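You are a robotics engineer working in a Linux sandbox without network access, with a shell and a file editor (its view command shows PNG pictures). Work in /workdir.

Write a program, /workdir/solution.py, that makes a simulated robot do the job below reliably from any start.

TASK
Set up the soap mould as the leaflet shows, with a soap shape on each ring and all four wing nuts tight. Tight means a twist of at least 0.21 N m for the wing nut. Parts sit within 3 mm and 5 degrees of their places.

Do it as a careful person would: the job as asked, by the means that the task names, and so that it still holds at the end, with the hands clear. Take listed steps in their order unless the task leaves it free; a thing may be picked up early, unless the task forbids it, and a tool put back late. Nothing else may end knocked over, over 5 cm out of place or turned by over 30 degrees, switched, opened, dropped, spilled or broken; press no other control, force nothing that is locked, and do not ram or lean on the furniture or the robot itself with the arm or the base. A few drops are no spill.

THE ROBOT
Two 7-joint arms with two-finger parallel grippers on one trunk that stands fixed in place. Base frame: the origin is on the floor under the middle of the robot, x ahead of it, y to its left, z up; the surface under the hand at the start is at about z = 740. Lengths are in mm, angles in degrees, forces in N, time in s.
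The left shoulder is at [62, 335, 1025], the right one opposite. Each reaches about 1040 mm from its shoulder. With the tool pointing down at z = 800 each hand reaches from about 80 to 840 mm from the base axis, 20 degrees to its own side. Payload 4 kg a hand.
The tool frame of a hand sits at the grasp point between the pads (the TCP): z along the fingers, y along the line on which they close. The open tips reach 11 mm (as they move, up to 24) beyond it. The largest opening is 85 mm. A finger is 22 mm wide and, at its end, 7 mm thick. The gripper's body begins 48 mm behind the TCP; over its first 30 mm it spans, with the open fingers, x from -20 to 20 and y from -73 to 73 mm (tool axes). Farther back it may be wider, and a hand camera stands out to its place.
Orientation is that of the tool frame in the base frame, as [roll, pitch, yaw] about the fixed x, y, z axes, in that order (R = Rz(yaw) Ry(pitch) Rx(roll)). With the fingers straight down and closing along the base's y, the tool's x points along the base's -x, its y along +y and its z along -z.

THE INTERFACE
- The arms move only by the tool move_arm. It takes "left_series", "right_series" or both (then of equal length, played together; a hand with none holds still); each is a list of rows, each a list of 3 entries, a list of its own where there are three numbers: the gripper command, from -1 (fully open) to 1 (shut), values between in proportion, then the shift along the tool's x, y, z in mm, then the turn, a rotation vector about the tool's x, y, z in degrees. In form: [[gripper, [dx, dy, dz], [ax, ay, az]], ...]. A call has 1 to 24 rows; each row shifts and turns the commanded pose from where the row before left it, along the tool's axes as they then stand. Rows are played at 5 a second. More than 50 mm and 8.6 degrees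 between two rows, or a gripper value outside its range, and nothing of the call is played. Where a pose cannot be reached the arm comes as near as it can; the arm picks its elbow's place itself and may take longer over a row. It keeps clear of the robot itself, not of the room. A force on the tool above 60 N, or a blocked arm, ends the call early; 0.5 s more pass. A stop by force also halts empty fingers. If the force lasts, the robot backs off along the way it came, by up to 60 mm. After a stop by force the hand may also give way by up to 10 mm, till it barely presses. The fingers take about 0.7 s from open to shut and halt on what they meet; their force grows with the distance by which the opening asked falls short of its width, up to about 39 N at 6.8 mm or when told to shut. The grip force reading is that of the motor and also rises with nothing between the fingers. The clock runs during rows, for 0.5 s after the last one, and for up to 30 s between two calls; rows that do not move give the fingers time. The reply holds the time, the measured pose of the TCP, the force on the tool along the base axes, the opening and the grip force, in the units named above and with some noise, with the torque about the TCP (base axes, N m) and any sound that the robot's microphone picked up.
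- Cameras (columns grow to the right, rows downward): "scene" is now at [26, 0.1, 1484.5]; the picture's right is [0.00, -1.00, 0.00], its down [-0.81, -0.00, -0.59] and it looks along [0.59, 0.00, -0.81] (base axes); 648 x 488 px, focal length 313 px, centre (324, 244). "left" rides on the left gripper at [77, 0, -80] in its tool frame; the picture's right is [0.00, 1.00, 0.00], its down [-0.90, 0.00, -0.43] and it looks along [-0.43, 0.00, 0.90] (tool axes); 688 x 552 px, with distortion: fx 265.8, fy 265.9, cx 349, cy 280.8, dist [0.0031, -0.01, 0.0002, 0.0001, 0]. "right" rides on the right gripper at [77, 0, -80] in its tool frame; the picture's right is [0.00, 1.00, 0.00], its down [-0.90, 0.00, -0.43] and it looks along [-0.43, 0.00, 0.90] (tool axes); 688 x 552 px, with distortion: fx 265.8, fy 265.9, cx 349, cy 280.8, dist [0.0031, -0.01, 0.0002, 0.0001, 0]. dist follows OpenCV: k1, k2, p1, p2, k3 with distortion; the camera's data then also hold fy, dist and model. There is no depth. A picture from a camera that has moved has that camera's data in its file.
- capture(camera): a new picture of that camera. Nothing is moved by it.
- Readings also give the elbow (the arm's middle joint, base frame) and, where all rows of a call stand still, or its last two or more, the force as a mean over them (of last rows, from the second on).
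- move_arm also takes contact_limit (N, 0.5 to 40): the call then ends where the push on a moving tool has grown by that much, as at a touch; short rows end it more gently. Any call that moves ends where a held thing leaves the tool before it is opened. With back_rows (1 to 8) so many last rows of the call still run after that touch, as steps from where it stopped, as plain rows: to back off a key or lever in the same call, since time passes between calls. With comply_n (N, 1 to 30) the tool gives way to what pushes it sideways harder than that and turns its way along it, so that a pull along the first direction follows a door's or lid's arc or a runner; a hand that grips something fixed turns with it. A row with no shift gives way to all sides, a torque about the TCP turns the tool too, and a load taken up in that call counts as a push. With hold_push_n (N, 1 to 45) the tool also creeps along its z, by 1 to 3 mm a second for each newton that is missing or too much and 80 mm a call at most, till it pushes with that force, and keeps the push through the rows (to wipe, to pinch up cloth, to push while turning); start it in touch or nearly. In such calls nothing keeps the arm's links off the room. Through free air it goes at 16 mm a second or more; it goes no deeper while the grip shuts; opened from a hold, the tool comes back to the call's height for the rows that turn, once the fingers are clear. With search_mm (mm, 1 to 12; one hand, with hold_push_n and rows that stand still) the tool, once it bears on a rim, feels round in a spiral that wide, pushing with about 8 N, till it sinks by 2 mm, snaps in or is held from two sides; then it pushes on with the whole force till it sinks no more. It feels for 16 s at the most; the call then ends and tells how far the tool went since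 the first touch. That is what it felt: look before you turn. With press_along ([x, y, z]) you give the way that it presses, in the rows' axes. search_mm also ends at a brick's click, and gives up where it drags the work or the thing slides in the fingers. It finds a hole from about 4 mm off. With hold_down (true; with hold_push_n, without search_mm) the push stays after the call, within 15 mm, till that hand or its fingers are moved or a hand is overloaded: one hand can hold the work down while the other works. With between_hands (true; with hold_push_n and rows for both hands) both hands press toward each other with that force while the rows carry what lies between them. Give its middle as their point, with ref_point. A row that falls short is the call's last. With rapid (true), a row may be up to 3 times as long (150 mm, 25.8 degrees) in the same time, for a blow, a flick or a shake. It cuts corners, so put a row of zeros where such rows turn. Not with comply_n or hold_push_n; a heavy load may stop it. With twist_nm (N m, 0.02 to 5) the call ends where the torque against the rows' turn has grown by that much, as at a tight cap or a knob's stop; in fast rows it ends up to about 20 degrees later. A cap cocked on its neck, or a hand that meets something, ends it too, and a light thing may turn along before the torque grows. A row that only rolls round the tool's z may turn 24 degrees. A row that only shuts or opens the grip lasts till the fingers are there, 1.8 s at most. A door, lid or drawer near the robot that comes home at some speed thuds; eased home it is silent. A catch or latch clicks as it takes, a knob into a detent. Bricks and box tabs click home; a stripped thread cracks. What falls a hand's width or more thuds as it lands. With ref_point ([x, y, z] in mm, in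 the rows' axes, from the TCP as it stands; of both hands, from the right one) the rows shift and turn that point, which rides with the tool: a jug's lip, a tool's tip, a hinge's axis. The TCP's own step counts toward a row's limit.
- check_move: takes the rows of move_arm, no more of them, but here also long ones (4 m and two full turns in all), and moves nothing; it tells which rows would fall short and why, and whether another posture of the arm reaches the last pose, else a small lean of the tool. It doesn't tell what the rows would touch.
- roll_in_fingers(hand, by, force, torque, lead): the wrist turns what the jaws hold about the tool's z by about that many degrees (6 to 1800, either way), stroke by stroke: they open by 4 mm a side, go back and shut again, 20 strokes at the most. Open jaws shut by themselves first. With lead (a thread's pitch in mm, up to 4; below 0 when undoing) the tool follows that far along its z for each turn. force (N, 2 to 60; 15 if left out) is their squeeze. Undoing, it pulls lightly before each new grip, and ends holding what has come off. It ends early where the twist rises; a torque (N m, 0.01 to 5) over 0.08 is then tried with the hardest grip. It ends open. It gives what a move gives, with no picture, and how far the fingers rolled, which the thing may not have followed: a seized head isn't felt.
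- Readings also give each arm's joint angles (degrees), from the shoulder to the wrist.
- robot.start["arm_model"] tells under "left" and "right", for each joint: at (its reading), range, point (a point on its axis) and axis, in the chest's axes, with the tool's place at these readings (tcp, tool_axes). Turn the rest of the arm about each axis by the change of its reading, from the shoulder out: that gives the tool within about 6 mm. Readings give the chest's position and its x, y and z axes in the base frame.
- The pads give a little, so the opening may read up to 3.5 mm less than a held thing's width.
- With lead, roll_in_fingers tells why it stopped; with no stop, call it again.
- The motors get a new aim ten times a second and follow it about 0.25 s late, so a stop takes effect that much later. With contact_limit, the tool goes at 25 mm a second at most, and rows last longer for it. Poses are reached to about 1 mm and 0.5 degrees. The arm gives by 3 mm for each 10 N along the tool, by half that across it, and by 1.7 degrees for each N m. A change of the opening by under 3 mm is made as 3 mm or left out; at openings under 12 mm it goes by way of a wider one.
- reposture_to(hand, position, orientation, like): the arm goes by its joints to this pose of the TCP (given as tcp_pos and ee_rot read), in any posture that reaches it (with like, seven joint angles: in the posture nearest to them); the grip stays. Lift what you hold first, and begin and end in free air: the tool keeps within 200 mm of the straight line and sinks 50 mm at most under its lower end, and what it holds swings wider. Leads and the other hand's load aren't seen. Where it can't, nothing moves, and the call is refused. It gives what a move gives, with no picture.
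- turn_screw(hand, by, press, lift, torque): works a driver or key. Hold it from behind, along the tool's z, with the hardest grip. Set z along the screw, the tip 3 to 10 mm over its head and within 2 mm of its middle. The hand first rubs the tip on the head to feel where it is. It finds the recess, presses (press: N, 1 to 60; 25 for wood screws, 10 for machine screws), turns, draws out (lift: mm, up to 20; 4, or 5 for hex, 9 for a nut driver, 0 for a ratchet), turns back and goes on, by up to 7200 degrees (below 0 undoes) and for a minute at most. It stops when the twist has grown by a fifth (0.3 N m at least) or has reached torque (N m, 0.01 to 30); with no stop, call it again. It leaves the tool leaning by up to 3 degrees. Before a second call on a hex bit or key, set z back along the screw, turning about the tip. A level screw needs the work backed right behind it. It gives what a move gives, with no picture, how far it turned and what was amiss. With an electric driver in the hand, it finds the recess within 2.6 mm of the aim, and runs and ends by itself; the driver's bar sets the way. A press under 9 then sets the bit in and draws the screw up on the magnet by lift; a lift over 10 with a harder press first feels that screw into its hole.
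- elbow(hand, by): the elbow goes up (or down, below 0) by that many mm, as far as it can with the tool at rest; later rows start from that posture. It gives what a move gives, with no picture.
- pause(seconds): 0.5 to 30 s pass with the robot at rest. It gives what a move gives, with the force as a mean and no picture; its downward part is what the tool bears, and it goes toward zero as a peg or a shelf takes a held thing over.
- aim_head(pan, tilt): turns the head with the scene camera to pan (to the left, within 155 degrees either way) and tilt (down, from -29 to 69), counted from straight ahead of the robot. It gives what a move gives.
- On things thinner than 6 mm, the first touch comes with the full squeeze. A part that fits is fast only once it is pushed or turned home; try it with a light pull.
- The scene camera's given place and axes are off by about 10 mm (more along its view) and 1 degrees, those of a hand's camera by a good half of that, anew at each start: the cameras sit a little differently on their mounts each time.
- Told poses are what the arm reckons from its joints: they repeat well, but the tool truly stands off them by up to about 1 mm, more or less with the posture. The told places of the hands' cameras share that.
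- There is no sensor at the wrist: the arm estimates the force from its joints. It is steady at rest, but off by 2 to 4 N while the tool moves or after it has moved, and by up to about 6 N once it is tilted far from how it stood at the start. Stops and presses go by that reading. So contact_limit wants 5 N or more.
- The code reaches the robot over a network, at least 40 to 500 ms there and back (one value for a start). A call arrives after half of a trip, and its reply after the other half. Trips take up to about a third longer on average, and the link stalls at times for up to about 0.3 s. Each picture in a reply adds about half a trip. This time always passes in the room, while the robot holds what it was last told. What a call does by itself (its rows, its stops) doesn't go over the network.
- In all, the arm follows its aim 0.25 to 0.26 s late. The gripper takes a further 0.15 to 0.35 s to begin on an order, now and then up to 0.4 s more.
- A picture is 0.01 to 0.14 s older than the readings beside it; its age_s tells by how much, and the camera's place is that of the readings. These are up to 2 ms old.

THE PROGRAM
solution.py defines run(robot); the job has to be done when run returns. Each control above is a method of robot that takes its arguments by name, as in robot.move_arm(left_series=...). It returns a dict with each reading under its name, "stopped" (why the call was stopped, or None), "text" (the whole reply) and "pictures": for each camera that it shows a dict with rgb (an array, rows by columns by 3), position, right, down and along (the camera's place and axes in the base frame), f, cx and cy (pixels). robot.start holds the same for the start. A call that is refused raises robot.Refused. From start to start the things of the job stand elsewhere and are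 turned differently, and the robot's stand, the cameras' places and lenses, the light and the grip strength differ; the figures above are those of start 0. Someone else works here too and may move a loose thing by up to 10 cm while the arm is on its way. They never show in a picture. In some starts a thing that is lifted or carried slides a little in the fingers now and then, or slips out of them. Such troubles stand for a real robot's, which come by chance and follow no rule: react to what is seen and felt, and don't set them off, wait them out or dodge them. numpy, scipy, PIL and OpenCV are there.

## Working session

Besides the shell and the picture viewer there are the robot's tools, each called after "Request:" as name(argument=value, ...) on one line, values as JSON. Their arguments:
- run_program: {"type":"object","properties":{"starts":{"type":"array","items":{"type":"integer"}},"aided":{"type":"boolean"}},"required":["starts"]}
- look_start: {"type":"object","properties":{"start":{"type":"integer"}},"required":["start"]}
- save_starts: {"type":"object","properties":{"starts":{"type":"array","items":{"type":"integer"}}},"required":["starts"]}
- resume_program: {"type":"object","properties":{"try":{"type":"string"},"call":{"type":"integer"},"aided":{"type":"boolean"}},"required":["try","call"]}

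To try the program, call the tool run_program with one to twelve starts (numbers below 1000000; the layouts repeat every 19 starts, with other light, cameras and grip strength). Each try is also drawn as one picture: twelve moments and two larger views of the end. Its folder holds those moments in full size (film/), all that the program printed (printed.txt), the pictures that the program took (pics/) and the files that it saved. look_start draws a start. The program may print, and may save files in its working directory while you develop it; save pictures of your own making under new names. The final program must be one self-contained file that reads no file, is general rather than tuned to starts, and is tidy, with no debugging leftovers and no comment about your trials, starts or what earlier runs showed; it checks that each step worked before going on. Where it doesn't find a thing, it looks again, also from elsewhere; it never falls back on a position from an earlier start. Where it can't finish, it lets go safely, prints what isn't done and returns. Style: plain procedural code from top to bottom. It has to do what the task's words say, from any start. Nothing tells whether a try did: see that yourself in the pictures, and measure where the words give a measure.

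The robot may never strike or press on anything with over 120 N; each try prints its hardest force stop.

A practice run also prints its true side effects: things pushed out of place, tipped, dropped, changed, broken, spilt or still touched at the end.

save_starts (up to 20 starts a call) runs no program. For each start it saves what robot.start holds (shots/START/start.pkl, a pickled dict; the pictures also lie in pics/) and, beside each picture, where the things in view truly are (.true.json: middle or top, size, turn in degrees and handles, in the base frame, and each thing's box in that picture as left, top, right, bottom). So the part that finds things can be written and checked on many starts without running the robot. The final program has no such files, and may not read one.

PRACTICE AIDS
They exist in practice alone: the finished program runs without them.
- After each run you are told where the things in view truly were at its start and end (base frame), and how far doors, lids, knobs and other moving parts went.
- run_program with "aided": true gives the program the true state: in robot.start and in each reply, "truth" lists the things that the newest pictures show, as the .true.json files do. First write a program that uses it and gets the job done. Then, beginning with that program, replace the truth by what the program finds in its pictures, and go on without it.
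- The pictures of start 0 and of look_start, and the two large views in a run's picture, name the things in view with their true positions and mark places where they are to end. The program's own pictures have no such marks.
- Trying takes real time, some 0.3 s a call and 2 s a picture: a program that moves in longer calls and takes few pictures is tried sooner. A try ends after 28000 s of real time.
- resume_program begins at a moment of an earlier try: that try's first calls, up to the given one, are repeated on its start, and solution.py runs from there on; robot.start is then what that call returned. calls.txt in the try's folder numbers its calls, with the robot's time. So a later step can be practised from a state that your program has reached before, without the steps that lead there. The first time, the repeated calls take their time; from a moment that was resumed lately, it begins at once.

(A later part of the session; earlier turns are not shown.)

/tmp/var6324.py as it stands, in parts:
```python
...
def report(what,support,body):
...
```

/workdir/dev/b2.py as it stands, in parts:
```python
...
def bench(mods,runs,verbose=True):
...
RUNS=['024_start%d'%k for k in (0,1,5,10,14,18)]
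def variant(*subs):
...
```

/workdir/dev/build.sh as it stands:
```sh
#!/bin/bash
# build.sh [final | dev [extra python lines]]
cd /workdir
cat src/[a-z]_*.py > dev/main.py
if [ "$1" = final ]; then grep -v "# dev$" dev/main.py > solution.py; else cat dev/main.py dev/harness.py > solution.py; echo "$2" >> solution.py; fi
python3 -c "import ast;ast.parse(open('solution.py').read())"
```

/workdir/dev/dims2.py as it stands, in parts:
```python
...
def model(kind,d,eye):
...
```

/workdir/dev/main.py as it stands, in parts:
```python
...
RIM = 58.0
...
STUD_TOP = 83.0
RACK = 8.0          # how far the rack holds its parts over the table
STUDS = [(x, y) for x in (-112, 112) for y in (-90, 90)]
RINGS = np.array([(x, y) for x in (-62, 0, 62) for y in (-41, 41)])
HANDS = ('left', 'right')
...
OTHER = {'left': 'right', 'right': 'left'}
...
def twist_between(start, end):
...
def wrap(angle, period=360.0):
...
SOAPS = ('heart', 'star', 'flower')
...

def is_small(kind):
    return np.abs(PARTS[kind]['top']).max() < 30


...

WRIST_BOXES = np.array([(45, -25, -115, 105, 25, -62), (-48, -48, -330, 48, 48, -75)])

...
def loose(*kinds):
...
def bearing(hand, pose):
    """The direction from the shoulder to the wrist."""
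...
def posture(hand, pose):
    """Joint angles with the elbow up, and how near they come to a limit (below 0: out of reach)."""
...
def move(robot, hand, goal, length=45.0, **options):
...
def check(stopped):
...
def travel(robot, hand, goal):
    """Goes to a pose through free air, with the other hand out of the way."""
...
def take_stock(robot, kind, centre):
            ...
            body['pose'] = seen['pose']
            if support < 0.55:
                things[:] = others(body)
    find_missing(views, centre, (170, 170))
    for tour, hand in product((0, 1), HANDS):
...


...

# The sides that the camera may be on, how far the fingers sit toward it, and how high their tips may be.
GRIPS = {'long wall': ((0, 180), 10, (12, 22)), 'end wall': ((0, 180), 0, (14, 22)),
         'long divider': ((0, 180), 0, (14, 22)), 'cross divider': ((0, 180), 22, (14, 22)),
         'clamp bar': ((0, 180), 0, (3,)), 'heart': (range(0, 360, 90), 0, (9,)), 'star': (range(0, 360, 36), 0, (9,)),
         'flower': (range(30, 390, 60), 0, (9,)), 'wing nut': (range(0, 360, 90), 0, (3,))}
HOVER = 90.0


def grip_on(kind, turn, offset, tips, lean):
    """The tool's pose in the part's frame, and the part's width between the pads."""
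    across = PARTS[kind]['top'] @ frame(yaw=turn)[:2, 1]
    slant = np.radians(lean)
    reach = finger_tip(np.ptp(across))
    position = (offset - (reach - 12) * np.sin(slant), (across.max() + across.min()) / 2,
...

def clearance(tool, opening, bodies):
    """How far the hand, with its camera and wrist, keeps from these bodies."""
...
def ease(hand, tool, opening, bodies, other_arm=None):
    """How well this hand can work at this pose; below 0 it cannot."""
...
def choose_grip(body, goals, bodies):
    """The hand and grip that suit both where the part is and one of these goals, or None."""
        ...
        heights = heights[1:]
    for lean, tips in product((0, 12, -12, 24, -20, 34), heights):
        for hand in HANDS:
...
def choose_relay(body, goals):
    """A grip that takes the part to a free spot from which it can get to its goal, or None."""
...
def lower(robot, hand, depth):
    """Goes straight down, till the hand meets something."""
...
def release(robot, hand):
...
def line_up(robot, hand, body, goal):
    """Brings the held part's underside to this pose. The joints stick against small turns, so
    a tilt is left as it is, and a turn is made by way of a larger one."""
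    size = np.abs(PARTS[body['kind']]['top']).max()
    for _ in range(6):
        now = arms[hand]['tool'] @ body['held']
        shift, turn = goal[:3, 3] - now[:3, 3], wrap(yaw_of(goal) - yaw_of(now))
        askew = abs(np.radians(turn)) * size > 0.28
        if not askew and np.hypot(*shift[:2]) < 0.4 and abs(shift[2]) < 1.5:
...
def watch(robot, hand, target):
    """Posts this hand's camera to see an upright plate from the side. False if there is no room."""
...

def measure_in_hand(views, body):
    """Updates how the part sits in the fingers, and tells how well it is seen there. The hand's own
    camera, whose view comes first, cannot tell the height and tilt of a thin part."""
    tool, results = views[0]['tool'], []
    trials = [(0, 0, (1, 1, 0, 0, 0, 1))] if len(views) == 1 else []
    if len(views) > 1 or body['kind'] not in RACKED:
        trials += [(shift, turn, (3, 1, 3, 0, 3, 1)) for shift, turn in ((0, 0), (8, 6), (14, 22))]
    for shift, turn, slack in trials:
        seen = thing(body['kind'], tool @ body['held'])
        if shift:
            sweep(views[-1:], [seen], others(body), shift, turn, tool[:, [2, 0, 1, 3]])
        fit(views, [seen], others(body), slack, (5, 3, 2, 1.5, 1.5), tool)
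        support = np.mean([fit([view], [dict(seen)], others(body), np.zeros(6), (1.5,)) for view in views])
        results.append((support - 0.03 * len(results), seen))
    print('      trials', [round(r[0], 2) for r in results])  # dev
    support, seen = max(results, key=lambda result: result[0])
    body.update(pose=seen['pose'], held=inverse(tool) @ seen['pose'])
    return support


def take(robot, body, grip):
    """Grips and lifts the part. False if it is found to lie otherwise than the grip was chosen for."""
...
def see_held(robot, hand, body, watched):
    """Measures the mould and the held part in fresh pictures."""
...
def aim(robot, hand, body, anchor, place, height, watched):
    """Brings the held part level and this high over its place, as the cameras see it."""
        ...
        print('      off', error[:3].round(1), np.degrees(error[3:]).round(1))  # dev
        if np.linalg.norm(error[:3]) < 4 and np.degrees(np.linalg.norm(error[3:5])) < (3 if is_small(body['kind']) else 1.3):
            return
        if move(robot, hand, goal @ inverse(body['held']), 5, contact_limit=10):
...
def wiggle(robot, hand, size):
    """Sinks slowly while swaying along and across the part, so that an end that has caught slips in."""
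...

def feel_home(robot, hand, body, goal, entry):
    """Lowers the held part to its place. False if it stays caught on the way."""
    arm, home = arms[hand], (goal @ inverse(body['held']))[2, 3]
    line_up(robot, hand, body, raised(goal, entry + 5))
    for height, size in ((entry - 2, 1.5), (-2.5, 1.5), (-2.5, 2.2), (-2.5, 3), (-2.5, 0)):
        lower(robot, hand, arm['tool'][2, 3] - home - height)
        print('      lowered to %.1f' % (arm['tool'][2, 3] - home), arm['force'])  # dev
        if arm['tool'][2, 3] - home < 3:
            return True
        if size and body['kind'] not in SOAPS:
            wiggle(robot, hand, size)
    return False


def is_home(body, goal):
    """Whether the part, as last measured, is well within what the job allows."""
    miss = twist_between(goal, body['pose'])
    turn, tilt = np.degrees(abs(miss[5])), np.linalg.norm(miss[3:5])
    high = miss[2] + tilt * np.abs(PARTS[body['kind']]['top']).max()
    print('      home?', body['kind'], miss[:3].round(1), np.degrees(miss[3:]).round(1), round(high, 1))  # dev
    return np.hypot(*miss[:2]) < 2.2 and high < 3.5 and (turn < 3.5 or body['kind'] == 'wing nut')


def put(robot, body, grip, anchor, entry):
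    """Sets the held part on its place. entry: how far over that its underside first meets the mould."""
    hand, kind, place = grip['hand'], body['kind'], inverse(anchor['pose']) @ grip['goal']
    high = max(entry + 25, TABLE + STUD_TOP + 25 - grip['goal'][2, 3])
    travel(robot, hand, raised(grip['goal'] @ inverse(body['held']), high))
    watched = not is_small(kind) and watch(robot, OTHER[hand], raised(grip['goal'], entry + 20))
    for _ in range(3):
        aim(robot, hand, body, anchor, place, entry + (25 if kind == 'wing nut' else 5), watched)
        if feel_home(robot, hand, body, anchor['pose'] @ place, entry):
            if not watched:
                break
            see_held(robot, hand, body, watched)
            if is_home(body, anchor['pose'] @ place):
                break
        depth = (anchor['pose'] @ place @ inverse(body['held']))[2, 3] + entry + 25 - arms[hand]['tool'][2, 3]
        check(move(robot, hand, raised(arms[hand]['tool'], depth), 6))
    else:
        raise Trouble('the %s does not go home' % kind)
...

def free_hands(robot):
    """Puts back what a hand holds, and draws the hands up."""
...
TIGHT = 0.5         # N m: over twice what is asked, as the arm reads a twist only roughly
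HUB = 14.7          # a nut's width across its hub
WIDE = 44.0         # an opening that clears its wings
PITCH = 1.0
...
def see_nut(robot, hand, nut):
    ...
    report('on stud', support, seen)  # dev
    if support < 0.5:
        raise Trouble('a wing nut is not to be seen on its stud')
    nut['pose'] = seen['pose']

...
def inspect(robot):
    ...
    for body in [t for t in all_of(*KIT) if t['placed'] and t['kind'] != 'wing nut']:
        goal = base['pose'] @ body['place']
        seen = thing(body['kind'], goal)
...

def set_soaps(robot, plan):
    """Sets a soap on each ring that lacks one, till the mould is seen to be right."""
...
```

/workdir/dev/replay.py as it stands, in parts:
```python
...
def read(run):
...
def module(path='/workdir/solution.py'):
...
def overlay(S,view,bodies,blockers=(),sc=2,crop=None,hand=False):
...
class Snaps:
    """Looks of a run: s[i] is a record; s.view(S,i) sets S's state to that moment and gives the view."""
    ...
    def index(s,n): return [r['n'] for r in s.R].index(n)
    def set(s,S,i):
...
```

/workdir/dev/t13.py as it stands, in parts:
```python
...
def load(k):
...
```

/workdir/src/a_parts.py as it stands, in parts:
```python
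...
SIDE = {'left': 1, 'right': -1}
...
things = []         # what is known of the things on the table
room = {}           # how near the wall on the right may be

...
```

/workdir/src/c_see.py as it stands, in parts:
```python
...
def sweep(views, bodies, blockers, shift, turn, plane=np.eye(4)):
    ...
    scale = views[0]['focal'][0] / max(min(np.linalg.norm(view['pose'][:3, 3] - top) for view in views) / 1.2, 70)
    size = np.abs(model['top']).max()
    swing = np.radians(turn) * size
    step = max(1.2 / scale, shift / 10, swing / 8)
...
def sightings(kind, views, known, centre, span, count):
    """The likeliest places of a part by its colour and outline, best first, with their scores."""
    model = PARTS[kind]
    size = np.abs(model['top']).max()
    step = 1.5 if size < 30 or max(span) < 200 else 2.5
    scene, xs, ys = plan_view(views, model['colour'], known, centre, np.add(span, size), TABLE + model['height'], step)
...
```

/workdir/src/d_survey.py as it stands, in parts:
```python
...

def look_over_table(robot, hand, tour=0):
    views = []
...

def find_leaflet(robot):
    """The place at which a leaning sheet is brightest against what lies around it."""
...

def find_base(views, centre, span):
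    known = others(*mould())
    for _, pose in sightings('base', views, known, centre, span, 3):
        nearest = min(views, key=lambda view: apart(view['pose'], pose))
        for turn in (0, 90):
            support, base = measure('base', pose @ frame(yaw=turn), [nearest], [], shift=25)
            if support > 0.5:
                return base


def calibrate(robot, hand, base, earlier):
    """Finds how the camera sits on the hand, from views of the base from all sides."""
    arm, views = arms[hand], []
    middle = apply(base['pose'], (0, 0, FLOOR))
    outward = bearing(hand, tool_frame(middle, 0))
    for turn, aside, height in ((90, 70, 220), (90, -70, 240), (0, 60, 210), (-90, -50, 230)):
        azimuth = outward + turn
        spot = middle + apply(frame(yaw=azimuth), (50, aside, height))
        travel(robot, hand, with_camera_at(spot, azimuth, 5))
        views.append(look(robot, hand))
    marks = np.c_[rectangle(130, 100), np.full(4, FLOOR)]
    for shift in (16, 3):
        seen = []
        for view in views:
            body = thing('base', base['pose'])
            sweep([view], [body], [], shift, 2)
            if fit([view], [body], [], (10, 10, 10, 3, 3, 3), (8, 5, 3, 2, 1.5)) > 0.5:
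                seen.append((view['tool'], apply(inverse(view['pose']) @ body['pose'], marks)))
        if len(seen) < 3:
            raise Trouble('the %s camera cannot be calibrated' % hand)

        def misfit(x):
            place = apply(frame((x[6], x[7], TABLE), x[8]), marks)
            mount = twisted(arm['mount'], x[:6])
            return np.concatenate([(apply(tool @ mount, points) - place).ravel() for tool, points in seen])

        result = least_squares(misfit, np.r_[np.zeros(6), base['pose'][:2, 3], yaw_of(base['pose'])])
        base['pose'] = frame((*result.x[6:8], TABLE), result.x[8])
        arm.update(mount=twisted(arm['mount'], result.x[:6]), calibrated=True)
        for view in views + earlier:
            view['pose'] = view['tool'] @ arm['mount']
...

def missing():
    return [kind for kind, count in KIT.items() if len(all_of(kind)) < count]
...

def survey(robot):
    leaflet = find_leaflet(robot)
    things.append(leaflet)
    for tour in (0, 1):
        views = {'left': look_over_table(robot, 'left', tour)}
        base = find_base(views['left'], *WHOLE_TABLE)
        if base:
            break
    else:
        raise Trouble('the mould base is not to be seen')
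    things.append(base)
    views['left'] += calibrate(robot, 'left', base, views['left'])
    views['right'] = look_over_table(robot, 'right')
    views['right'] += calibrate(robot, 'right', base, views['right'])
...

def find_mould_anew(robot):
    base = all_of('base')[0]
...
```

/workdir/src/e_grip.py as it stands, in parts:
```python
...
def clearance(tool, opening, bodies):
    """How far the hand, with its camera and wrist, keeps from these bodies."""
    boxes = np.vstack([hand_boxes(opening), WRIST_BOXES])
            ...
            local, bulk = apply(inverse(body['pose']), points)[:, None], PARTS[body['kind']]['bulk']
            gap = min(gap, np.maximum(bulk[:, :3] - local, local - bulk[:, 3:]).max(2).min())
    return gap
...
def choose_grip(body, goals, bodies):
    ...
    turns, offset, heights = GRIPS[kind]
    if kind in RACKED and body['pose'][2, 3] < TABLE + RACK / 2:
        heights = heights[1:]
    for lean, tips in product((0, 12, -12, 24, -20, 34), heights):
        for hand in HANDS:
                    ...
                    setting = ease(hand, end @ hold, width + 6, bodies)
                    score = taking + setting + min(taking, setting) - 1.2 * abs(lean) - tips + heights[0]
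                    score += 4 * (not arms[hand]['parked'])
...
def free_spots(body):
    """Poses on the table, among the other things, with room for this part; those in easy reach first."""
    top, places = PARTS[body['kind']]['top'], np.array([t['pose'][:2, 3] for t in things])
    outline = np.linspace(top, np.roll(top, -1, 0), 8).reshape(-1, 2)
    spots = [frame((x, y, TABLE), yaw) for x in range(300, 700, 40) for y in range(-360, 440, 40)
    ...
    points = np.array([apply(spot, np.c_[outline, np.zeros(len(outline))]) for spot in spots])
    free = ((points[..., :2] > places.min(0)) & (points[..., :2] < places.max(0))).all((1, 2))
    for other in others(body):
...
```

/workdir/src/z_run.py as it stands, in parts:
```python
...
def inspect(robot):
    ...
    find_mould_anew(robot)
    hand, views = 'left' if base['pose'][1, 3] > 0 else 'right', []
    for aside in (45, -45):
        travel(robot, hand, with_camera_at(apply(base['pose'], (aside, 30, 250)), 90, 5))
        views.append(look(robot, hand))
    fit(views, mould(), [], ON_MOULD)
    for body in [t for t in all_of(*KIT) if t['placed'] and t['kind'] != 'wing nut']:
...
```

```bash
cd /workdir; python3 - <<'E'
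def sub(fn,a,b,cnt=1):
    s=open(fn).read(); assert s.count(a)>=1,(fn,a); open(fn,'w').write(s.replace(a,b) if cnt==0 else s.replace(a,b,cnt))
def between(fn,a,b,new):
    s=open(fn).read(); i=s.index(a); j=s.index(b,i); open(fn,'w').write(s[:i]+new+s[j:])
d='src/d_survey.py'
between(d,"def look_over_table","def find_leaflet",'''def look_from(robot, hand, position, azimuth=90.0, lean=5.0):
    """A picture with the camera at this position, or as near to it as the arm easily gets."""
    pose = with_camera_at(position, azimuth, lean)
    for _ in range(15):
        if posture(hand, pose)[1] > 5:
            break
        pull = np.array([450 - pose[0, 3], SIDE[hand] * 200 - pose[1, 3], 0])
        pose = shifted(pose, 20 * pull / max(np.linalg.norm(pull), 20))
    travel(robot, hand, pose)
    return look(robot, hand)


def look_over_table(robot, hand, tour):
    return [look_from(robot, hand, (x, y, TABLE + 370), azimuth, lean) for x, y, azimuth, lean in TOURS[hand][tour]]


def look_around(robot, centre):
    hand = 'left' if centre[1] > 0 else 'right'
    spots = [np.clip(centre + (aside, 30), (350, -230), (670, 600)) for aside in (50, -50)]
    return [look_from(robot, hand, (*spot, TABLE + 350)) for spot in spots]


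''')
between(d,"def find_base","def missing",'''def find_base(views, centre, span):
    for _, pose in sightings('base', views, others(*mould()), centre, span, 3):
        nearest = min(views, key=lambda view: apart(view['pose'], pose))
        heights = TABLE + np.array([0] if arms[nearest['hand']]['calibrated'] else [0, -12, 12])
        for turn in (0, 90):
            support, base = measure('base', pose @ frame(yaw=turn), [nearest], [], heights, 25)
            if support > 0.5:
                return thing('base', raised(base['pose'], TABLE - base['pose'][2, 3]))


def base_from_camera(view, pose):
    """The base's pose in the camera's frame as this picture alone shows it, or None."""
    results = []
    for height in (0, -12, 12):
        body = thing('base', raised(pose, height))
        sweep([view], [body], [], 25, 3)
        results.append((fit([view], [body], [], (10, 10, 10, 3, 3, 3), (12, 8, 8, 5, 3, 2, 1.5)), body))
    support, body = max(results, key=lambda result: result[0])
    print('      base from camera %.2f' % support)  # dev
    return inverse(view['pose']) @ body['pose'] if support > 0.62 else None


def calibrate(robot, hand, base, views):
    """Adds views of the base from all sides, and finds from them how the camera sits on the hand.
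    False if they do not agree."""
    arm, middle = arms[hand], apply(base['pose'], (0, 0, FLOOR))
    for turn, aside, height in ((90, 70, 220), (90, -70, 240), (0, 60, 210), (-90, -50, 230)):
        azimuth = bearing(hand, tool_frame(middle, 0)) + turn
        views.append(look_from(robot, hand, middle + apply(frame(yaw=azimuth), (50, aside, height)), azimuth))
    marks = np.c_[rectangle(130, 100), np.full(4, FLOOR)]
    for least in (2, 3):
        seen = [(view['tool'], base_from_camera(view, base['pose'])) for view in views[-4:]]
        seen = [(tool, apply(pose, marks)) for tool, pose in seen if pose is not None]

        def misfit(x):
            place, mount = apply(frame((x[6], x[7], TABLE), x[8]), marks), twisted(arm['mount'], x[:6])
            misses = [(apply(tool @ mount, points) - place).ravel() for tool, points in seen]
            return np.concatenate(misses + [x[:3] / 50])

        result = least_squares(misfit, np.r_[np.zeros(6), base['pose'][:2, 3], yaw_of(base['pose'])])
        print('      %s camera calibrated to %.2f mm' % (hand, result.fun.std()))  # dev
        if len(seen) < least or result.fun.std() > 2:
            return False
        base['pose'] = frame((*result.x[6:8], TABLE), result.x[8])
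        arm.update(mount=twisted(arm['mount'], result.x[:6]), calibrated=True)
        for view in views:
            view['pose'] = view['tool'] @ arm['mount']
            view['clear'] = clear_of_hand(view)
    return True


def look_and_calibrate(robot, hand):
    """Views of this hand's half of the table and of the base, with the camera calibrated on them."""
    for tour in (0, 1, 0):
        views = look_over_table(robot, hand, tour)
        seen = None if all_of('base') and tour == 0 else find_base(views, *WHOLE_TABLE)
        if seen:
            things[:] = others(*all_of('base')) + [seen]
        if all_of('base') and calibrate(robot, hand, all_of('base')[0], views):
            return views
    raise Trouble('the %s camera does not show the mould base well enough' % hand)


''')
between(d,"def survey","def find_mould_anew",'''def survey(robot):
    leaflet = find_leaflet(robot)
    things.append(leaflet)
    views = look_and_calibrate(robot, 'left') + look_and_calibrate(robot, 'right')
    sweep(views, [leaflet], [], 25, 3)
    fit(views, [leaflet], [], ON_TABLE)
    find_missing(views, *WHOLE_TABLE)
    places = np.array([t['pose'][:2, 3] for t in things])
    room.update(wall=min(room['wall'], places[:, 1].min() - 90), table=(places.min(0), places.max(0)))
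    things.extend(thing('rack', raised(t['pose'], TABLE - t['pose'][2, 3])) for t in all_of('long divider'))


''')
sub('src/a_parts.py',"room = {}           # how near the wall on the right may be","room = {}           # how near the wall on the right may be, and how far the table surely reaches")
e='src/e_grip.py'
sub(e,"""    top, places = PARTS[body['kind']]['top'], np.array([t['pose'][:2, 3] for t in things])
""","""    top = PARTS[body['kind']]['top']
""")
sub(e,"(points[..., :2] > places.min(0)) & (points[..., :2] < places.max(0))","(points[..., :2] > room['table'][0]) & (points[..., :2] < room['table'][1])")
between(e,"GRIPS = ","HOVER",'''GRIPS = {'long wall': ((0, 180), 10, (4, 12, 22)), 'end wall': ((0, 180), 0, (10, 14, 22)),
         'long divider': ((0, 180), 0, (10, 14, 22)), 'cross divider': ((0, 180), 22, (10, 14, 22)),
         'heart': (range(0, 360, 90), 0, (4, 9)), 'star': (range(0, 360, 36), 0, (4, 9)),
         'flower': (range(30, 390, 60), 0, (4, 9)), 'clamp bar': ((0, 180), 0, (3,)),
         'wing nut': (range(0, 360, 90), 0, (3,))}
''')
sub(e,'''from these bodies."""''','''from these bodies. Room in height counts double."""''')
sub(e,"np.maximum(bulk[:, :3] - local, local - bulk[:, 3:]).max(2).min())","(np.maximum(bulk[:, :3] - local, local - bulk[:, 3:]) * (1, 1, 2)).max(2).min())")
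sub(e,"""    if kind in RACKED and body['pose'][2, 3] < TABLE + RACK / 2:
        heights = heights[1:]
""","")
sub(e,"- 1.2 * abs(lean) - tips + heights[0]","- 1.2 * abs(lean) - 2 * (tips - heights[0])")
z='src/z_run.py'
sub(z,"""    hand, views = 'left' if base['pose'][1, 3] > 0 else 'right', []
    for aside in (45, -45):
        travel(robot, hand, with_camera_at(apply(base['pose'], (aside, 30, 250)), 90, 5))
        views.append(look(robot, hand))
""","""    hand = 'left' if base['pose'][1, 3] > 0 else 'right'
    views = [look_from(robot, hand, apply(base['pose'], (aside, 30, 250))) for aside in (45, -45)]
""")
E
cat dev/t13.py
```

```text
import sys,pickle,time,json; sys.path.insert(0,'dev')
from main import *
class R:
    def __init__(s,k): s.start=pickle.load(open(f'shots/{k}/start.pkl','rb'))
    def reposture_to(s,**kw): return s.start
NAME={'mould base':'base','soap heart':'heart','soap star':'star','soap flower':'flower'}
LEAF={0:(754,26,1.4),1:(804,118,3),2:(682,-32,-.7),3:(652,-18,12.9),4:(782,170,-2.6),5:(576,104,-3),6:(694,102,2.3),7:(684,42,10.4),8:(700,-90,3.9),9:(716,-176,2.3),10:(677,-82,-6.7),11:(742,-120,6.7),12:(724,26,5.1),13:(748,21,6.6),14:(636,178,-1.6),15:(682,98,-7.4),16:(788,190,-9),17:(730,-126,-6.7),18:(812,-164,2.8)}
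def load(k):
    wake(R(k))
    for t in json.load(open(f'shots/{k}/pics/000_scene.true.json'))['things']:
        kind=NAME.get(t['name'],t['name'])
        things.append(thing(kind,frame((*t['centre'][:2],t['foot_top_z'][0]),t['yaw'])))
    things.append(thing('leaflet',frame((*LEAF[k][:2],740),LEAF[k][2])))
    room['wall'] = min([room['wall']] + [t['pose'][1, 3] - 90 for t in things])
    things.extend(thing('rack', raised(t['pose'], TABLE - t['pose'][2, 3])) for t in all_of('long divider'))
if __name__=='__main__':
  jobs=[('long wall',frame((0,y,FLOOR),a)) for y,a in ((-90,0),(90,180))]+[('end wall',frame((x,0,FLOOR),a)) for x,a in ((97,90),(-97,-90))]+[('long divider',frame((0,0,LINER)))]+[('cross divider',frame((x,0,LINER),90)) for x in (31,-31)]
  jobs+=[(k,frame((s*x,s*41,LINER),90+90*s)) for k,x in (('flower',-62),('star',0),('heart',62)) for s in (1,-1)]+[('clamp bar',frame((x,0,RIM),90)) for x in (112,-112)]
  for k in map(int,sys.argv[1:]):
    load(k); base=all_of('base')[0]['pose']; out=[]; t0=time.time()
    for kind,place in jobs:
        goals=[base@place@frame(yaw=t) for t in range(0,360,PARTS[kind]['period'])]
        o=[(choose_grip(b,goals,others(b)),b) for b in loose(kind)]
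        o=[x for x in o if x[0]]
        if not o:
            o=[x for x in [(choose_relay(b,goals),b) for b in loose(kind)] if x[0]]
            if not o: out.append(kind+':NONE'); continue
            g,b=max(o,key=lambda x:x[0]['score']); b['pose']=g['goal']; out.append('RELAY%s%d'%(g['hand'][0],g['score'])); o=[(choose_grip(b,goals,others(b)),b)]
        g,b=max(o,key=lambda x:x[0]['score'])
        lean=np.degrees(np.arccos(min(1,-g["hold"][2,2])))*np.sign(g['hold'][2,0])
        out.append('%s%s%d/%d'%(kind[:2],g['hand'][0].upper(),g['score'],lean))
        b['pose']=g['goal']; b['placed']=True
    studs=[[int(max(posture(h,tool_frame(apply(base,(x,y,110)),a))[1] for a in (0,90))) for h in HANDS] for x,y in STUDS]
    print(k,round(room['wall']),' '.join(out),round(time.time()-t0))
```

```bash
cd /workdir; grep -n "def look_from\|def base_from_camera\|def look_and_calibrate\|table=(" src/d_survey.py; grep -n "room\['table'\]\|(1, 1, 2)\|heights\[0\]\|^GRIPS" src/e_grip.py; grep -n "look_from" src/z_run.py; grep -n "widening" src/c_see.py; dev/build.sh dev "VERBOSE=True" && echo built
```

```text
37:def look_from(robot, hand, position, azimuth=90.0, lean=5.0):
91:def base_from_camera(view, pose):
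132:def look_and_calibrate(robot, hand):
169:    room.update(wall=min(room['wall'], places[:, 1].min() - 90), table=(places.min(0), places.max(0)))
6:GRIPS = {'long wall': ((0, 180), 10, (4, 12, 22)), 'end wall': ((0, 180), 0, (10, 14, 22)),
34:            gap = min(gap, (np.maximum(bulk[:, :3] - local, local - bulk[:, 3:]) * (1, 1, 2)).max(2).min())
71:                    score = taking + setting + min(taking, setting) - 1.2 * abs(lean) - 2 * (tips - heights[0])
87:    free = ((points[..., :2] > room['table'][0]) & (points[..., :2] < room['table'][1])).all((1, 2))
10:    views = [look_from(robot, hand, apply(base['pose'], (aside, 30, 250))) for aside in (45, -45)]
156:                widening=gain @ across * np.sign(lever @ across))
217:        jacobian = np.c_[jacobian, block_diag(*senses).T, block_diag(*[t['widening'] for t in traces]).T]
built
```

```bash
cd /workdir; cat > dev/ed.py <<'E'
def sub(fn,a,b,cnt=1):
    s=open(fn).read(); assert s.count(a)>=1,(fn,a); open(fn,'w').write(s.replace(a,b) if cnt==0 else s.replace(a,b,cnt))
def between(fn,a,b,new):
    s=open(fn).read(); i=s.index(a); j=s.index(b,i) if b else len(s); open(fn,'w').write(s[:i]+new+s[j:])
A,B,C,D,E_,F,G,Z=['/workdir/src/'+n+'.py' for n in 'a_parts b_arms c_see d_survey e_grip f_handle g_nuts z_run'.split()]
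E
python3 - <<'E'
exec(open('/workdir/dev/ed.py').read())
between(F,"def measure_in_hand","def take(",'''def measure_in_hand(views, body):
    """Updates how the part sits in the fingers, and tells how well it is seen there. The hand's own
    camera, whose view comes first, tells little of its height and tilt."""
    tool, results = views[0]['tool'], []
    trials = [(0, 0, (1, 1, 0, 0, 0, 1) if len(views) == 1 else (3, 1, 3, 0, 3, 1))]
    if len(views) > 1 or body['kind'] not in RACKED:
        trials += [(shift, turn, (3, 1, 3, 0, 3, 1)) for shift, turn in ((8, 6), (14, 22), (24, 8))]
    for shift, turn, slack in trials:
        seen = thing(body['kind'], tool @ body['held'])
        if shift:
            sweep(views[-1:], [seen], others(body), shift, turn, tool[:, [2, 0, 1, 3]])
        fit(views, [seen], others(body), slack, (5, 3, 2, 1.5, 1.5), tool)
        support = np.mean([fit([view], [dict(seen)], others(body), np.zeros(6), (1.5,)) for view in views])
        results.append((support - 0.06 * (shift > 0) - 0.005 * apart(seen['pose'], tool @ body['held']), seen))
    print('      trials', [round(float(r[0]), 2) for r in results])  # dev
    support, seen = max(results, key=lambda result: result[0])
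    body.update(pose=seen['pose'], held=inverse(tool) @ seen['pose'])
    return support


''')
sub(F,"""    if support < 0.55:
        raise Trouble('the %s is not where it was' % kind)
    change""","""    if support < 0.5:
        raise Trouble('the %s is not where it was' % kind)
    change""")
sub(F,"""        if np.linalg.norm(error[:3]) < 4 and np.degrees(np.linalg.norm(error[3:5])) < (3 if is_small(body['kind']) else 1.3):
""","""        if np.linalg.norm(error[:3]) < 4 and np.linalg.norm(error[3:5]) * max(size_of(body['kind']), 55) < 3:
""")
between(F,"def feel_home","def free_hands",'''def feel_home(robot, hand, body, goal, entry):
    """Lowers the held part to its place. False if it stays caught on the way."""
    arm, home = arms[hand], (goal @ inverse(body['held']))[2, 3]
    line_up(robot, hand, body, raised(goal, entry + 5))
    for height, size in ((entry - 2, 1.5), (-3, 1.5), (-3, 2.2), (-3, 3), (-3, 0)):
        lower(robot, hand, arm['tool'][2, 3] - home - height)
        print('      lowered to %.1f' % (arm['tool'][2, 3] - home), arm['force'])  # dev
        if arm['tool'][2, 3] - home < (20 if body['kind'] in SOAPS else min(5, entry / 2 - 0.5)):
            return True
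        if size and body['kind'] not in SOAPS:
            wiggle(robot, hand, size)
    return False


def misses(body, goal):
    """How far the part, as last measured, is beside its goal, over it at its higher end, and turned."""
    miss = twist_between(goal, body['pose'])
    print('      miss', body['kind'], miss[:3].round(1), np.degrees(miss[3:]).round(1))  # dev
    return np.array([np.hypot(*miss[:2]), miss[2] + np.hypot(*miss[3:5]) * size_of(body['kind']),
                     0 if body['kind'] == 'wing nut' else np.degrees(abs(miss[5]))])


def see_standing(robot, hand, body, anchor, place):
    """Measures the mould, and the part at the height of its place. Tells how well it is seen there."""
    view = look(robot, hand)
    body['pose'] = anchor['pose'] @ place
    fit([view], mould(), [body], ON_MOULD)
    body['pose'] = anchor['pose'] @ place
    if body['kind'] == 'wing nut':
        body['pose'] = measure('wing nut', body['pose'], [view], mould(), shift=3)[1]['pose']
    elif body['kind'] in SOAPS:
        sweep([view], [body], mould(), 8, 8)
    support = fit([view], [body], mould(), (2, 2, 0, 0, 0, 2))
    report('standing', support, body)  # dev
    return support


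def centre_soap(robot, hand, body, anchor, place):
    """Shifts a held soap that stands on the liner till it is seen in the middle of its ring."""
    for _ in range(4):
        if see_standing(robot, hand, body, anchor, place) < 0.45:
            return False
        if all(misses(body, anchor['pose'] @ place) < (1.1, 1, 2)):
            break
        body['held'] = inverse(arms[hand]['tool']) @ body['pose']
        move(robot, hand, raised(arms[hand]['tool'], 5))
        line_up(robot, hand, body, raised(anchor['pose'] @ place, 4))
        lower(robot, hand, 6.5)
    return True


def went_home(robot, hand, body, anchor, place, entry, watched):
    """One try at bringing the held part down on its place."""
    aim(robot, hand, body, anchor, place, entry + (25 if body['kind'] == 'wing nut' else 5), watched)
    if not feel_home(robot, hand, body, anchor['pose'] @ place, entry):
        return False
    if body['kind'] in SOAPS:
        return centre_soap(robot, hand, body, anchor, place)
    if watched:
        see_held(robot, hand, body, watched)
    return not watched or all(misses(body, anchor['pose'] @ place) < (4, 7, 4))


def put(robot, body, grip, anchor, entry):
    """Sets the held part on its place. entry: how far over that its underside first meets the mould."""
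    hand, kind, place = grip['hand'], body['kind'], inverse(anchor['pose']) @ grip['goal']
    high = max(entry + 40, TABLE + STUD_TOP + 35 - grip['goal'][2, 3])
    travel(robot, hand, raised(grip['goal'] @ inverse(body['held']), high))
    watched = not is_small(kind) and watch(robot, OTHER[hand], raised(grip['goal'], entry + 20))
    for _ in range(3):
        if went_home(robot, hand, body, anchor, place, entry, watched):
            break
        depth = (anchor['pose'] @ place @ inverse(body['held']))[2, 3] + entry + 25 - arms[hand]['tool'][2, 3]
        check(move(robot, hand, raised(arms[hand]['tool'], depth), 6))
    else:
        raise Trouble('the %s does not go home' % kind)
    release(robot, hand)
    if see_standing(robot, hand, body, anchor, place) < 0.45 or any(misses(body, anchor['pose'] @ place) > (2.4, 1, 4)):
        raise Trouble('the %s has not stayed in its place' % kind)
    body.update(placed=True, place=inverse(all_of('base')[0]['pose']) @ anchor['pose'] @ place)
    if kind != 'wing nut':
        body['pose'] = anchor['pose'] @ place


''')
sub(A,'''def is_small(kind):
    return np.abs(PARTS[kind]['top']).max() < 30
''','''def size_of(kind):
    return np.abs(PARTS[kind]['top']).max()


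def is_small(kind):
    return size_of(kind) < 30
''')
sub(F,"    size = np.abs(PARTS[body['kind']]['top']).max()\n    for _ in range(6):","    for _ in range(6):")
sub(F,"abs(np.radians(turn)) * size > 0.28","abs(np.radians(turn)) * size_of(body['kind']) > 0.28")
sub(C,"    size = np.abs(model['top']).max()\n    swing","    size = size_of(bodies[0]['kind'])\n    swing")
sub(C,"""    model = PARTS[kind]
    size = np.abs(model['top']).max()
""","""    model, size = PARTS[kind], size_of(kind)
""")
between(Z,"        goal = base['pose'] @ body['place']","def set_soaps",'''        seen = thing(body['kind'], base['pose'] @ body['place'])
        support = fit(views, [seen], others(body), (2, 2, 0, 0, 0, 2))
        print('      inspect %.2f' % support)  # dev
        if support < 0.35 or any(misses(seen, base['pose'] @ body['place']) > (2.8, 1, 4.7)):
            body['placed'] = False


''')
sub('/workdir/dev/t13.py',"    room['wall'] = min([room['wall']] + [t['pose'][1, 3] - 90 for t in things])\n","    places = np.array([t['pose'][:2, 3] for t in things])\n    room.update(wall=min(room['wall'], places[:, 1].min() - 90), table=(places.min(0), places.max(0)))\n")
sub('/workdir/dev/t13.py',"out.append('%s%s%d/%d'%(kind[:2],g['hand'][0].upper(),g['score'],lean))","out.append('%s%s%d/%d/%d'%(kind[:2],g['hand'][0].upper(),g['score'],lean,g['tips']))")
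E
dev/build.sh dev "VERBOSE=True"; export OMP_NUM_THREADS=1; cat > /tmp/v3.py <<'E'
import sys; sys.path.insert(0,'/workdir/dev')
from b2 import *
bench({'cur':variant()},RUNS)
E
cat > /tmp/rel.py <<'E'
import sys,time; sys.path.insert(0,'/workdir/dev')
from replay import *
S=module()
for run in ('024_start10','024_start18'):
    P=Snaps(run); i=[k for k,r in enumerate(P.R) if r['caller']=='read_leaflet'][0]; P.set(S,i)
    pl=np.array([t['pose'][:2,3] for t in S.things]); P.set(S,len(P.R)-1); S.room['table']=(pl.min(0),pl.max(0))
    nuts=[t for t in S.all_of('wing nut') if t['placed']]
    stud=[s for s in S.all_of('stud') if all(S.apart(s['pose'],n['pose'])>10 for n in nuts)][0]
    goals=[stud['pose']@S.frame((0,0,6),a) for a in range(0,360,45)]; b=S.loose('wing nut')[0]; t0=time.time()
    g=S.choose_relay(b,goals); print(run,b['pose'][:3,3],stud['pose'][:3,3],g and (g['hand'],g['score'],g['goal'][:3,3]),time.time()-t0)
E
(python3 /tmp/v3.py; python3 /tmp/rel.py) > /tmp/a.txt 2>&1 & timeout 300 python3 dev/t13.py 0 1 5 14 18 2; wait; cat /tmp/a.txt
```

```text
0 -591 loL153/0/4 loL102/-12/22 enR151/0/10 enR149/0/10 loR147/0/10 crR141/0/10 crR130/0/10 flR147/0/4 flR112/-12/4 stR142/0/4 stR124/-12/4 heR150/0/4 RELAYr126 heL150/0/4 clL122/0/3 clL151/0/3 15
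1 -528 loL144/0/4 loL153/0/4 enR150/0/10 enR140/0/10 loR147/0/10 crR147/0/10 crR139/0/10 flR140/0/4 flR112/-12/4 stR142/0/4 stR142/0/4 heR150/0/4 heR143/0/4 clL151/0/3 clL151/0/3 6
5 -440 loL108/-12/4 loL74/34/4 enR146/0/10 enR138/0/10 loR126/0/10 crR125/-12/10 crR119/-12/10 flR142/0/4 flR147/0/4 stR137/0/4 stR142/0/4 heR131/0/4 heL90/-20/9 clL151/0/3 clL134/0/3 6
14 -445 loL149/0/4 loL92/34/4 enR140/0/10 enR121/0/10 loR112/0/10 crR109/0/10 crR96/-12/10 flL147/0/4 flR147/0/4 stL139/0/4 stR136/0/4 heR149/0/4 heL142/0/4 clL151/0/3 clL128/0/3 6
18 -593 loL153/0/4 loL125/0/4 enR153/0/10 enR82/34/22 loR147/0/10 crR147/0/10 crR146/0/10 flR147/0/4 flR85/-12/4 stR142/0/4 stR142/0/4 heR150/0/4 RELAYr124 heL150/0/4 clL127/12/3 clL134/12/3 10
2 -551 loR132/0/4 loL121/0/4 enR153/0/10 enR146/0/10 loR123/0/10 crR113/0/10 crR97/-12/10 flR147/0/4 flR147/0/4 stR142/0/4 stR142/0/4 heL149/0/4 heL113/12/4 clL151/0/3 clL143/0/3 8
long wall 35
   cur      sup 0.78/0.87 rms [0.5 0.5 0.8 0.7]  p90 [0.7 0.8 1.4 1.2] max [1.3 1.2 2.  2. ]
end wall 49
   cur      sup 0.61/0.82 rms [0.8 0.5 0.8 1.6]  p90 [1.2 0.8 1.5 2.7] max [3.  0.9 2.3 5.8]
long divider 19
   cur      sup 0.59/0.69 rms [0.8 0.3 1.2 3. ]  p90 [1.2 0.5 1.2 3. ] max [ 1.6  0.6  4.  11.1]
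cross divider 49
   cur      sup 0.69/0.78 rms [0.7 0.4 0.7 1.3]  p90 [1.2 0.8 1.1 2. ] max [1.7 0.9 1.5 3.9]
clamp bar 18
   cur      sup 0.83/0.88 rms [0.5 0.4 0.6 0.6]  p90 [0.8 0.6 0.9 0.9] max [0.9 0.7 1.1 1.1]
    024_start0 long divider 239 [0.6, 0.0, -0.6, -4.0, -11.1]
    024_start0 long divider 244 [0.7, -1.6, -0.1, -0.8, -4.6]
    024_start5 end wall 166 [0.8, 0.6, -0.1, 1.3, -5.8]
    024_start5 end wall 298 [0.7, 0.7, 0.5, -2.3, 1.9]
    024_start5 end wall 316 [0.8, -3.0, 0.6, 0.5, 3.2]
    024_start5 end wall 346 [0.6, 0.5, 0.2, -0.5, 4.5]
024_start10 [764.22 169.85 740.  ] [438.63  80.19 809.69] None 34.38200664520264
024_start18 [749.19  79.19 740.  ] [504.83  82.14 810.3 ] None 35.46120023727417
```

```bash
cd /workdir; export OMP_NUM_THREADS=1; cat > /tmp/rel.py <<'E'
import sys,time; sys.path.insert(0,'/workdir/dev')
from replay import *
S=module(); ims=[]
for run in ('024_start10','024_start18'):
    P=Snaps(run); P.set(S,len(P.R)-1)
    b=S.loose('wing nut')[0]; print(run,b['pose'][:3,3],S.yaw_of(b['pose']),'leaflet',S.all_of('leaflet')[0]['pose'][:2,3],S.yaw_of(S.all_of('leaflet')[0]['pose']),[(t['kind'],t['pose'][:2,3].round()) for t in S.others(b) if S.apart(t['pose'],b['pose'])<120])
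    for lean in (0,12,-12,24,-20,34):
        out=[]
        for turn in range(0,360,90):
            hold,w=S.grip_on('wing nut',turn,0,3,lean); t=b['pose']@hold
            out.append('%d: m%d c%.0f e%.0f'%(turn,S.posture('left',t)[1],S.clearance(t,w+12,S.others(b)),S.ease('left',t,w+12,S.others(b))))
        print('  ',lean,out)
    i=min(range(len(P.R)),key=lambda k:S.apart(P.R[k]['view']['pose'],b['pose'])+(1000 if P.R[k]['view']['pose'][2,3]<950 else 0))
    ims.append(overlay(S,P.view(S,i),[b],sc=1))
cv2.imwrite('/tmp/o.png',np.hstack(ims))
E
python3 /tmp/rel.py
```

```text
024_start10 [764.22 169.85 740.  ] 45.65321966359056 leaflet [680.66 -80.05] -6.803929533923976 []
   0 ['0: m18 c-12 e-33', '90: m18 c-15 e-27', '180: m17 c-12 e-12', '270: m18 c-44 e-44']
   12 ['0: m38 c-21 e-22', '90: m-211 c-33 e-430', '180: m-242 c-12 e-246', '270: m47 c-33 e-34']
   -12 ['0: m-58 c-12 e-284', '90: m44 c-7 e-8', '180: m37 c-21 e-22', '270: m-312 c-49 e-414']
   24 ['0: m49 c-29 e-30', '90: m-556 c-46 e-561', '180: m-169 c-1 e-467', '270: m65 c-20 e-21']
   -20 ['0: m-347 c-1 e-401', '90: m57 c-5 e-5', '180: m45 c-25 e-25', '270: m-496 c-49 e-501']
   34 ['0: m55 c-33 e-34', '90: m-606 c-55 e-610', '180: m-549 c-1 e-554', '270: m67 c-8 e-8']
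024_start18 [749.19  79.19 740.  ] 101.2097594173801 leaflet [ 810.46 -147.44] 0.823001712200532 [('wing nut', array([684.,  83.])), ('stud', array([684.,  83.]))]
   0 ['0: m0 c-6 e-77', '90: m0 c-1 e-52', '180: m0 c-6 e-61', '270: m0 c2 e-59']
   12 ['0: m-82 c-4 e-233', '90: m-369 c15 e-465', '180: m32 c-7 e-7', '270: m43 c-0 e-1']
   -12 ['0: m33 c-7 e-7', '90: m41 c-7 e-8', '180: m-213 c-4 e-375', '270: m-379 c1 e-451']
   24 ['0: m-475 c-3 e-490', '90: m-586 c-6 e-591', '180: m44 c-7 e-7', '270: m62 c-0 e-1']
   -20 ['0: m41 c-8 e-8', '90: m54 c-10 e-11', '180: m-396 c-3 e-421', '270: m-531 c-0 e-536']
   34 ['0: m-580 c-2 e-584', '90: m-611 c-15 e-616', '180: m50 c-7 e-8', '270: m67 c-11 e-11']
```

View /tmp/o.png

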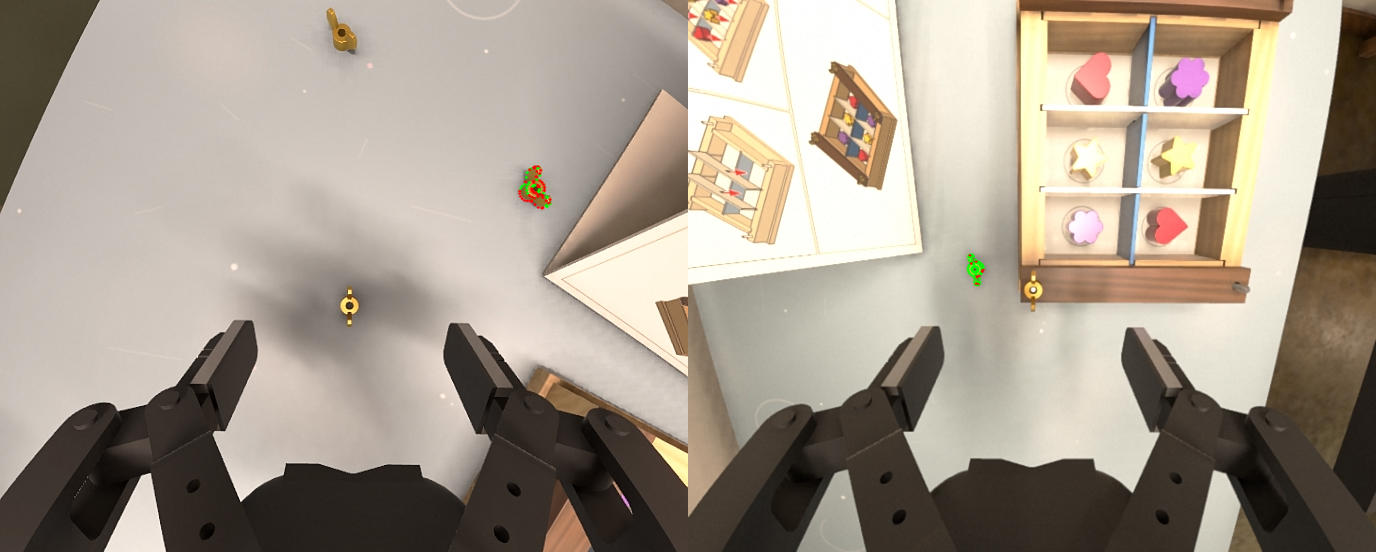

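```bash
cd /workdir; export OMP_NUM_THREADS=1; python3 - <<'E'
exec(open('/workdir/dev/ed.py').read())
sub(A,"WRIST_BOXES = np.array([(45, -25, -115, 105, 25, -62), (-48, -48, -330, 48, 48, -75)])",
"WRIST_BOXES = np.array([(45, -25, -115, 105, 25, -62)]\n                       + [(-x, -y, -330, x, y, -75) for x, y in ((48, 15), (36, 36), (15, 48))])")
between(E_,"# The sides that","HOVER",'''# The sides that the camera may be on, how far the fingers sit toward it, and how high their tips may be.
GRIPS = {'long wall': ((0, 180), 10, (4, 12, 22)), 'end wall': ((0, 180), 0, (10, 14, 22)),
         'long divider': ((0, 180), 0, (10, 14, 22)), 'cross divider': ((0, 180), 22, (10, 14, 22)),
         'heart': (range(0, 360, 90), 0, (4, 9)), 'star': (range(0, 360, 36), 0, (4, 9)),
         'flower': (range(30, 390, 60), 0, (4, 9)), 'clamp bar': ((0, 180), 0, (3,)),
         'wing nut': ((0, 180, 90, 270, 20, 160, 200, 340), 0, (3,))}
LEANS = (0, 12, -12, 24, -20, 34, -30)
''')
sub(E_,"product((0, 12, -12, 24, -20, 34), heights)","product(LEANS, heights)")
sub(E_,"""    slant = np.radians(lean)
""","""    if kind == 'wing nut' and abs(wrap(turn, 180)) < 30:
        across = np.array([-HUB, HUB]) / 2
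    slant = np.radians(lean)
""")
sub(G,"HUB = 14.7          # a nut's width across its hub\n","")
sub(G,"an opening that clears its wings","an opening that clears a nut's wings")
sub(A,"STUDS = [","HUB = 14.7          # a nut's width across its hub\nSTUDS = [")
E
dev/build.sh dev "VERBOSE=True"; python3 /tmp/rel.py | cut -c1-100 | head -1
cat > dev/t14.py <<'E'
# random loose nuts / soaps round an assembled mould: can they be gripped at all?
import sys; sys.path.insert(0,'dev')
from t13 import *
rng=np.random.default_rng(int(sys.argv[1]))
def can(b):
    turns,off,hs=GRIPS[b['kind']]
    for lean,h,t in product(LEANS,HANDS,turns):
        hold,w=grip_on(b['kind'],t,off,hs[0],lean)
        if ease(h,b['pose']@hold,w+12,others(b))>0: return True
tot=bad=0
for k in map(int,sys.argv[2:]):
    load(k); base=all_of('base')[0]['pose']; first=list(things)
    things[:]=all_of('base','leaflet','rack')+[thing('long wall',base@frame((0,y,FLOOR))) for y in (90,-90)]+[thing('clamp bar',base@frame((x,0,RIM),90)) for x in (112,-112)]
    n=0
    while n<25:
        p=frame((rng.uniform(250,800),rng.uniform(room['wall']+90,520),TABLE),rng.uniform(0,360))
        gap=min(np.maximum(PARTS[o['kind']]['bulk'][:,:2]-l,l-PARTS[o['kind']]['bulk'][:,3:5]).max(1).min() for o in first for l in [apply(inverse(o['pose']),p[:3,3])[:2]])
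        if gap<38 or apply(inverse(all_of('leaflet')[0]['pose']),p[:3,3])[0]>100: continue
        n+=1; tot+=1
        if not can(thing('wing nut',p)): bad+=1; print(k,p[:2,3].round(),round(gap),'base',apply(inverse(base),p[:3,3])[:2].round(),'leaf',apply(inverse(all_of('leaflet')[0]['pose']),p[:3,3])[:2].round())
print(bad,'of',tot)
E
cat > /tmp/rel2.py <<'E'
import sys,time; sys.path.insert(0,'/workdir/dev')
from replay import *
S=module()
for run in ('024_start10','024_start18'):
    P=Snaps(run); i=[k for k,r in enumerate(P.R) if r['caller']=='read_leaflet'][0]; P.set(S,i)
    pl=np.array([t['pose'][:2,3] for t in S.things]); P.set(S,len(P.R)-1); S.room['table']=(pl.min(0),pl.max(0))
    nuts=[t for t in S.all_of('wing nut') if t['placed']]
    stud=[s for s in S.all_of('stud') if all(S.apart(s['pose'],n['pose'])>10 for n in nuts)][0]
    goals=[stud['pose']@S.frame((0,0,6),a) for a in range(0,360,45)]; b=S.loose('wing nut')[0]; t0=time.time()
    g=S.choose_grip(b,goals,S.others(b)); print('direct',g and g['score'],time.time()-t0)
    g=g or S.choose_relay(b,goals); print(run,g and (g['hand'],g['score'],g['goal'][:3,3]),time.time()-t0)
E
python3 dev/t14.py 1 0 2 4 6 8 10 12 14 16 18 > /tmp/a.txt & python3 /tmp/rel2.py;  python3 dev/t14.py 2 1 3 5 7 9 11 13 15 17; wait; cat /tmp/a.txt
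```

```text
024_start10 [764.22 169.85 740.  ] 45.65321966359056 leaflet [680.66 -80.05] -6.803929533923976 []
direct None 0.9997038841247559
024_start10 None 81.61259961128235
direct None 0.9599161148071289
024_start18 None 85.76442909240723
0 of 225
0 of 250
```

```bash
cd /workdir; export OMP_NUM_THREADS=1; cat > /tmp/rel.py <<'E'
import sys,time; sys.path.insert(0,'/workdir/dev')
from replay import *
S=module()
for run in ('024_start10','024_start18'):
    P=Snaps(run); P.set(S,len(P.R)-1)
    b=S.loose('wing nut')[0]; print(run,S.apply(S.inverse(S.all_of('leaflet')[0]['pose']),b['pose'][:3,3]),S.apply(S.inverse(S.all_of('base')[0]['pose']),b['pose'][:3,3]))
    res=[]
    for hand in S.HANDS:
      for lean in S.LEANS:
        for turn in S.GRIPS['wing nut'][0]:
            hold,w=S.grip_on('wing nut',turn,0,3,lean); t=b['pose']@hold
            m=min(S.posture(hand,t)[1],S.posture(hand,S.raised(t,120))[1])
            if m>0:
                c=min((S.clearance(t,w+12,[o]),o['kind']) for o in S.others(b))
                res.append((round(c[0],1),c[1],hand,lean,turn,round(m),round(S.ease(hand,t,w+12,S.others(b)))))
    for r in sorted(res)[::-1][:5]: print('  ',r)
E
python3 /tmp/rel.py | sed 's/np.float64//g'
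```

```text
024_start10 [ 53.37 258.04  -0.01] [ 211.33 -232.8     0.43]
   ((-2.8), 'leaflet', 'left', -30, 90, 65, -3)
   ((-4.7), 'leaflet', 'left', -20, 90, 49, -5)
   ((-7.3), 'leaflet', 'left', -12, 90, 39, -8)
   ((-7.7), 'leaflet', 'left', 34, 270, 68, -8)
   ((-10.4), 'leaflet', 'left', 0, 180, 10, -11)
024_start18 [-58.01 227.49  -0.  ] [ 108.39 -154.33   -0.35]
   ((-1.3), 'long wall', 'left', 34, 160, 11, -2)
   ((-1.9), 'wing nut', 'left', 12, 270, 35, -2)
   ((-2.2), 'wing nut', 'right', 24, 270, 36, -3)
   ((-2.2), 'wing nut', 'left', 24, 270, 57, -3)
   ((-2.7), 'long wall', 'left', -30, 340, 9, -3)
```

```bash
cd /workdir; dev/build.sh dev "VERBOSE=True
def set_part(*a): raise Trouble('survey only')"
```

```text
(no output)
```

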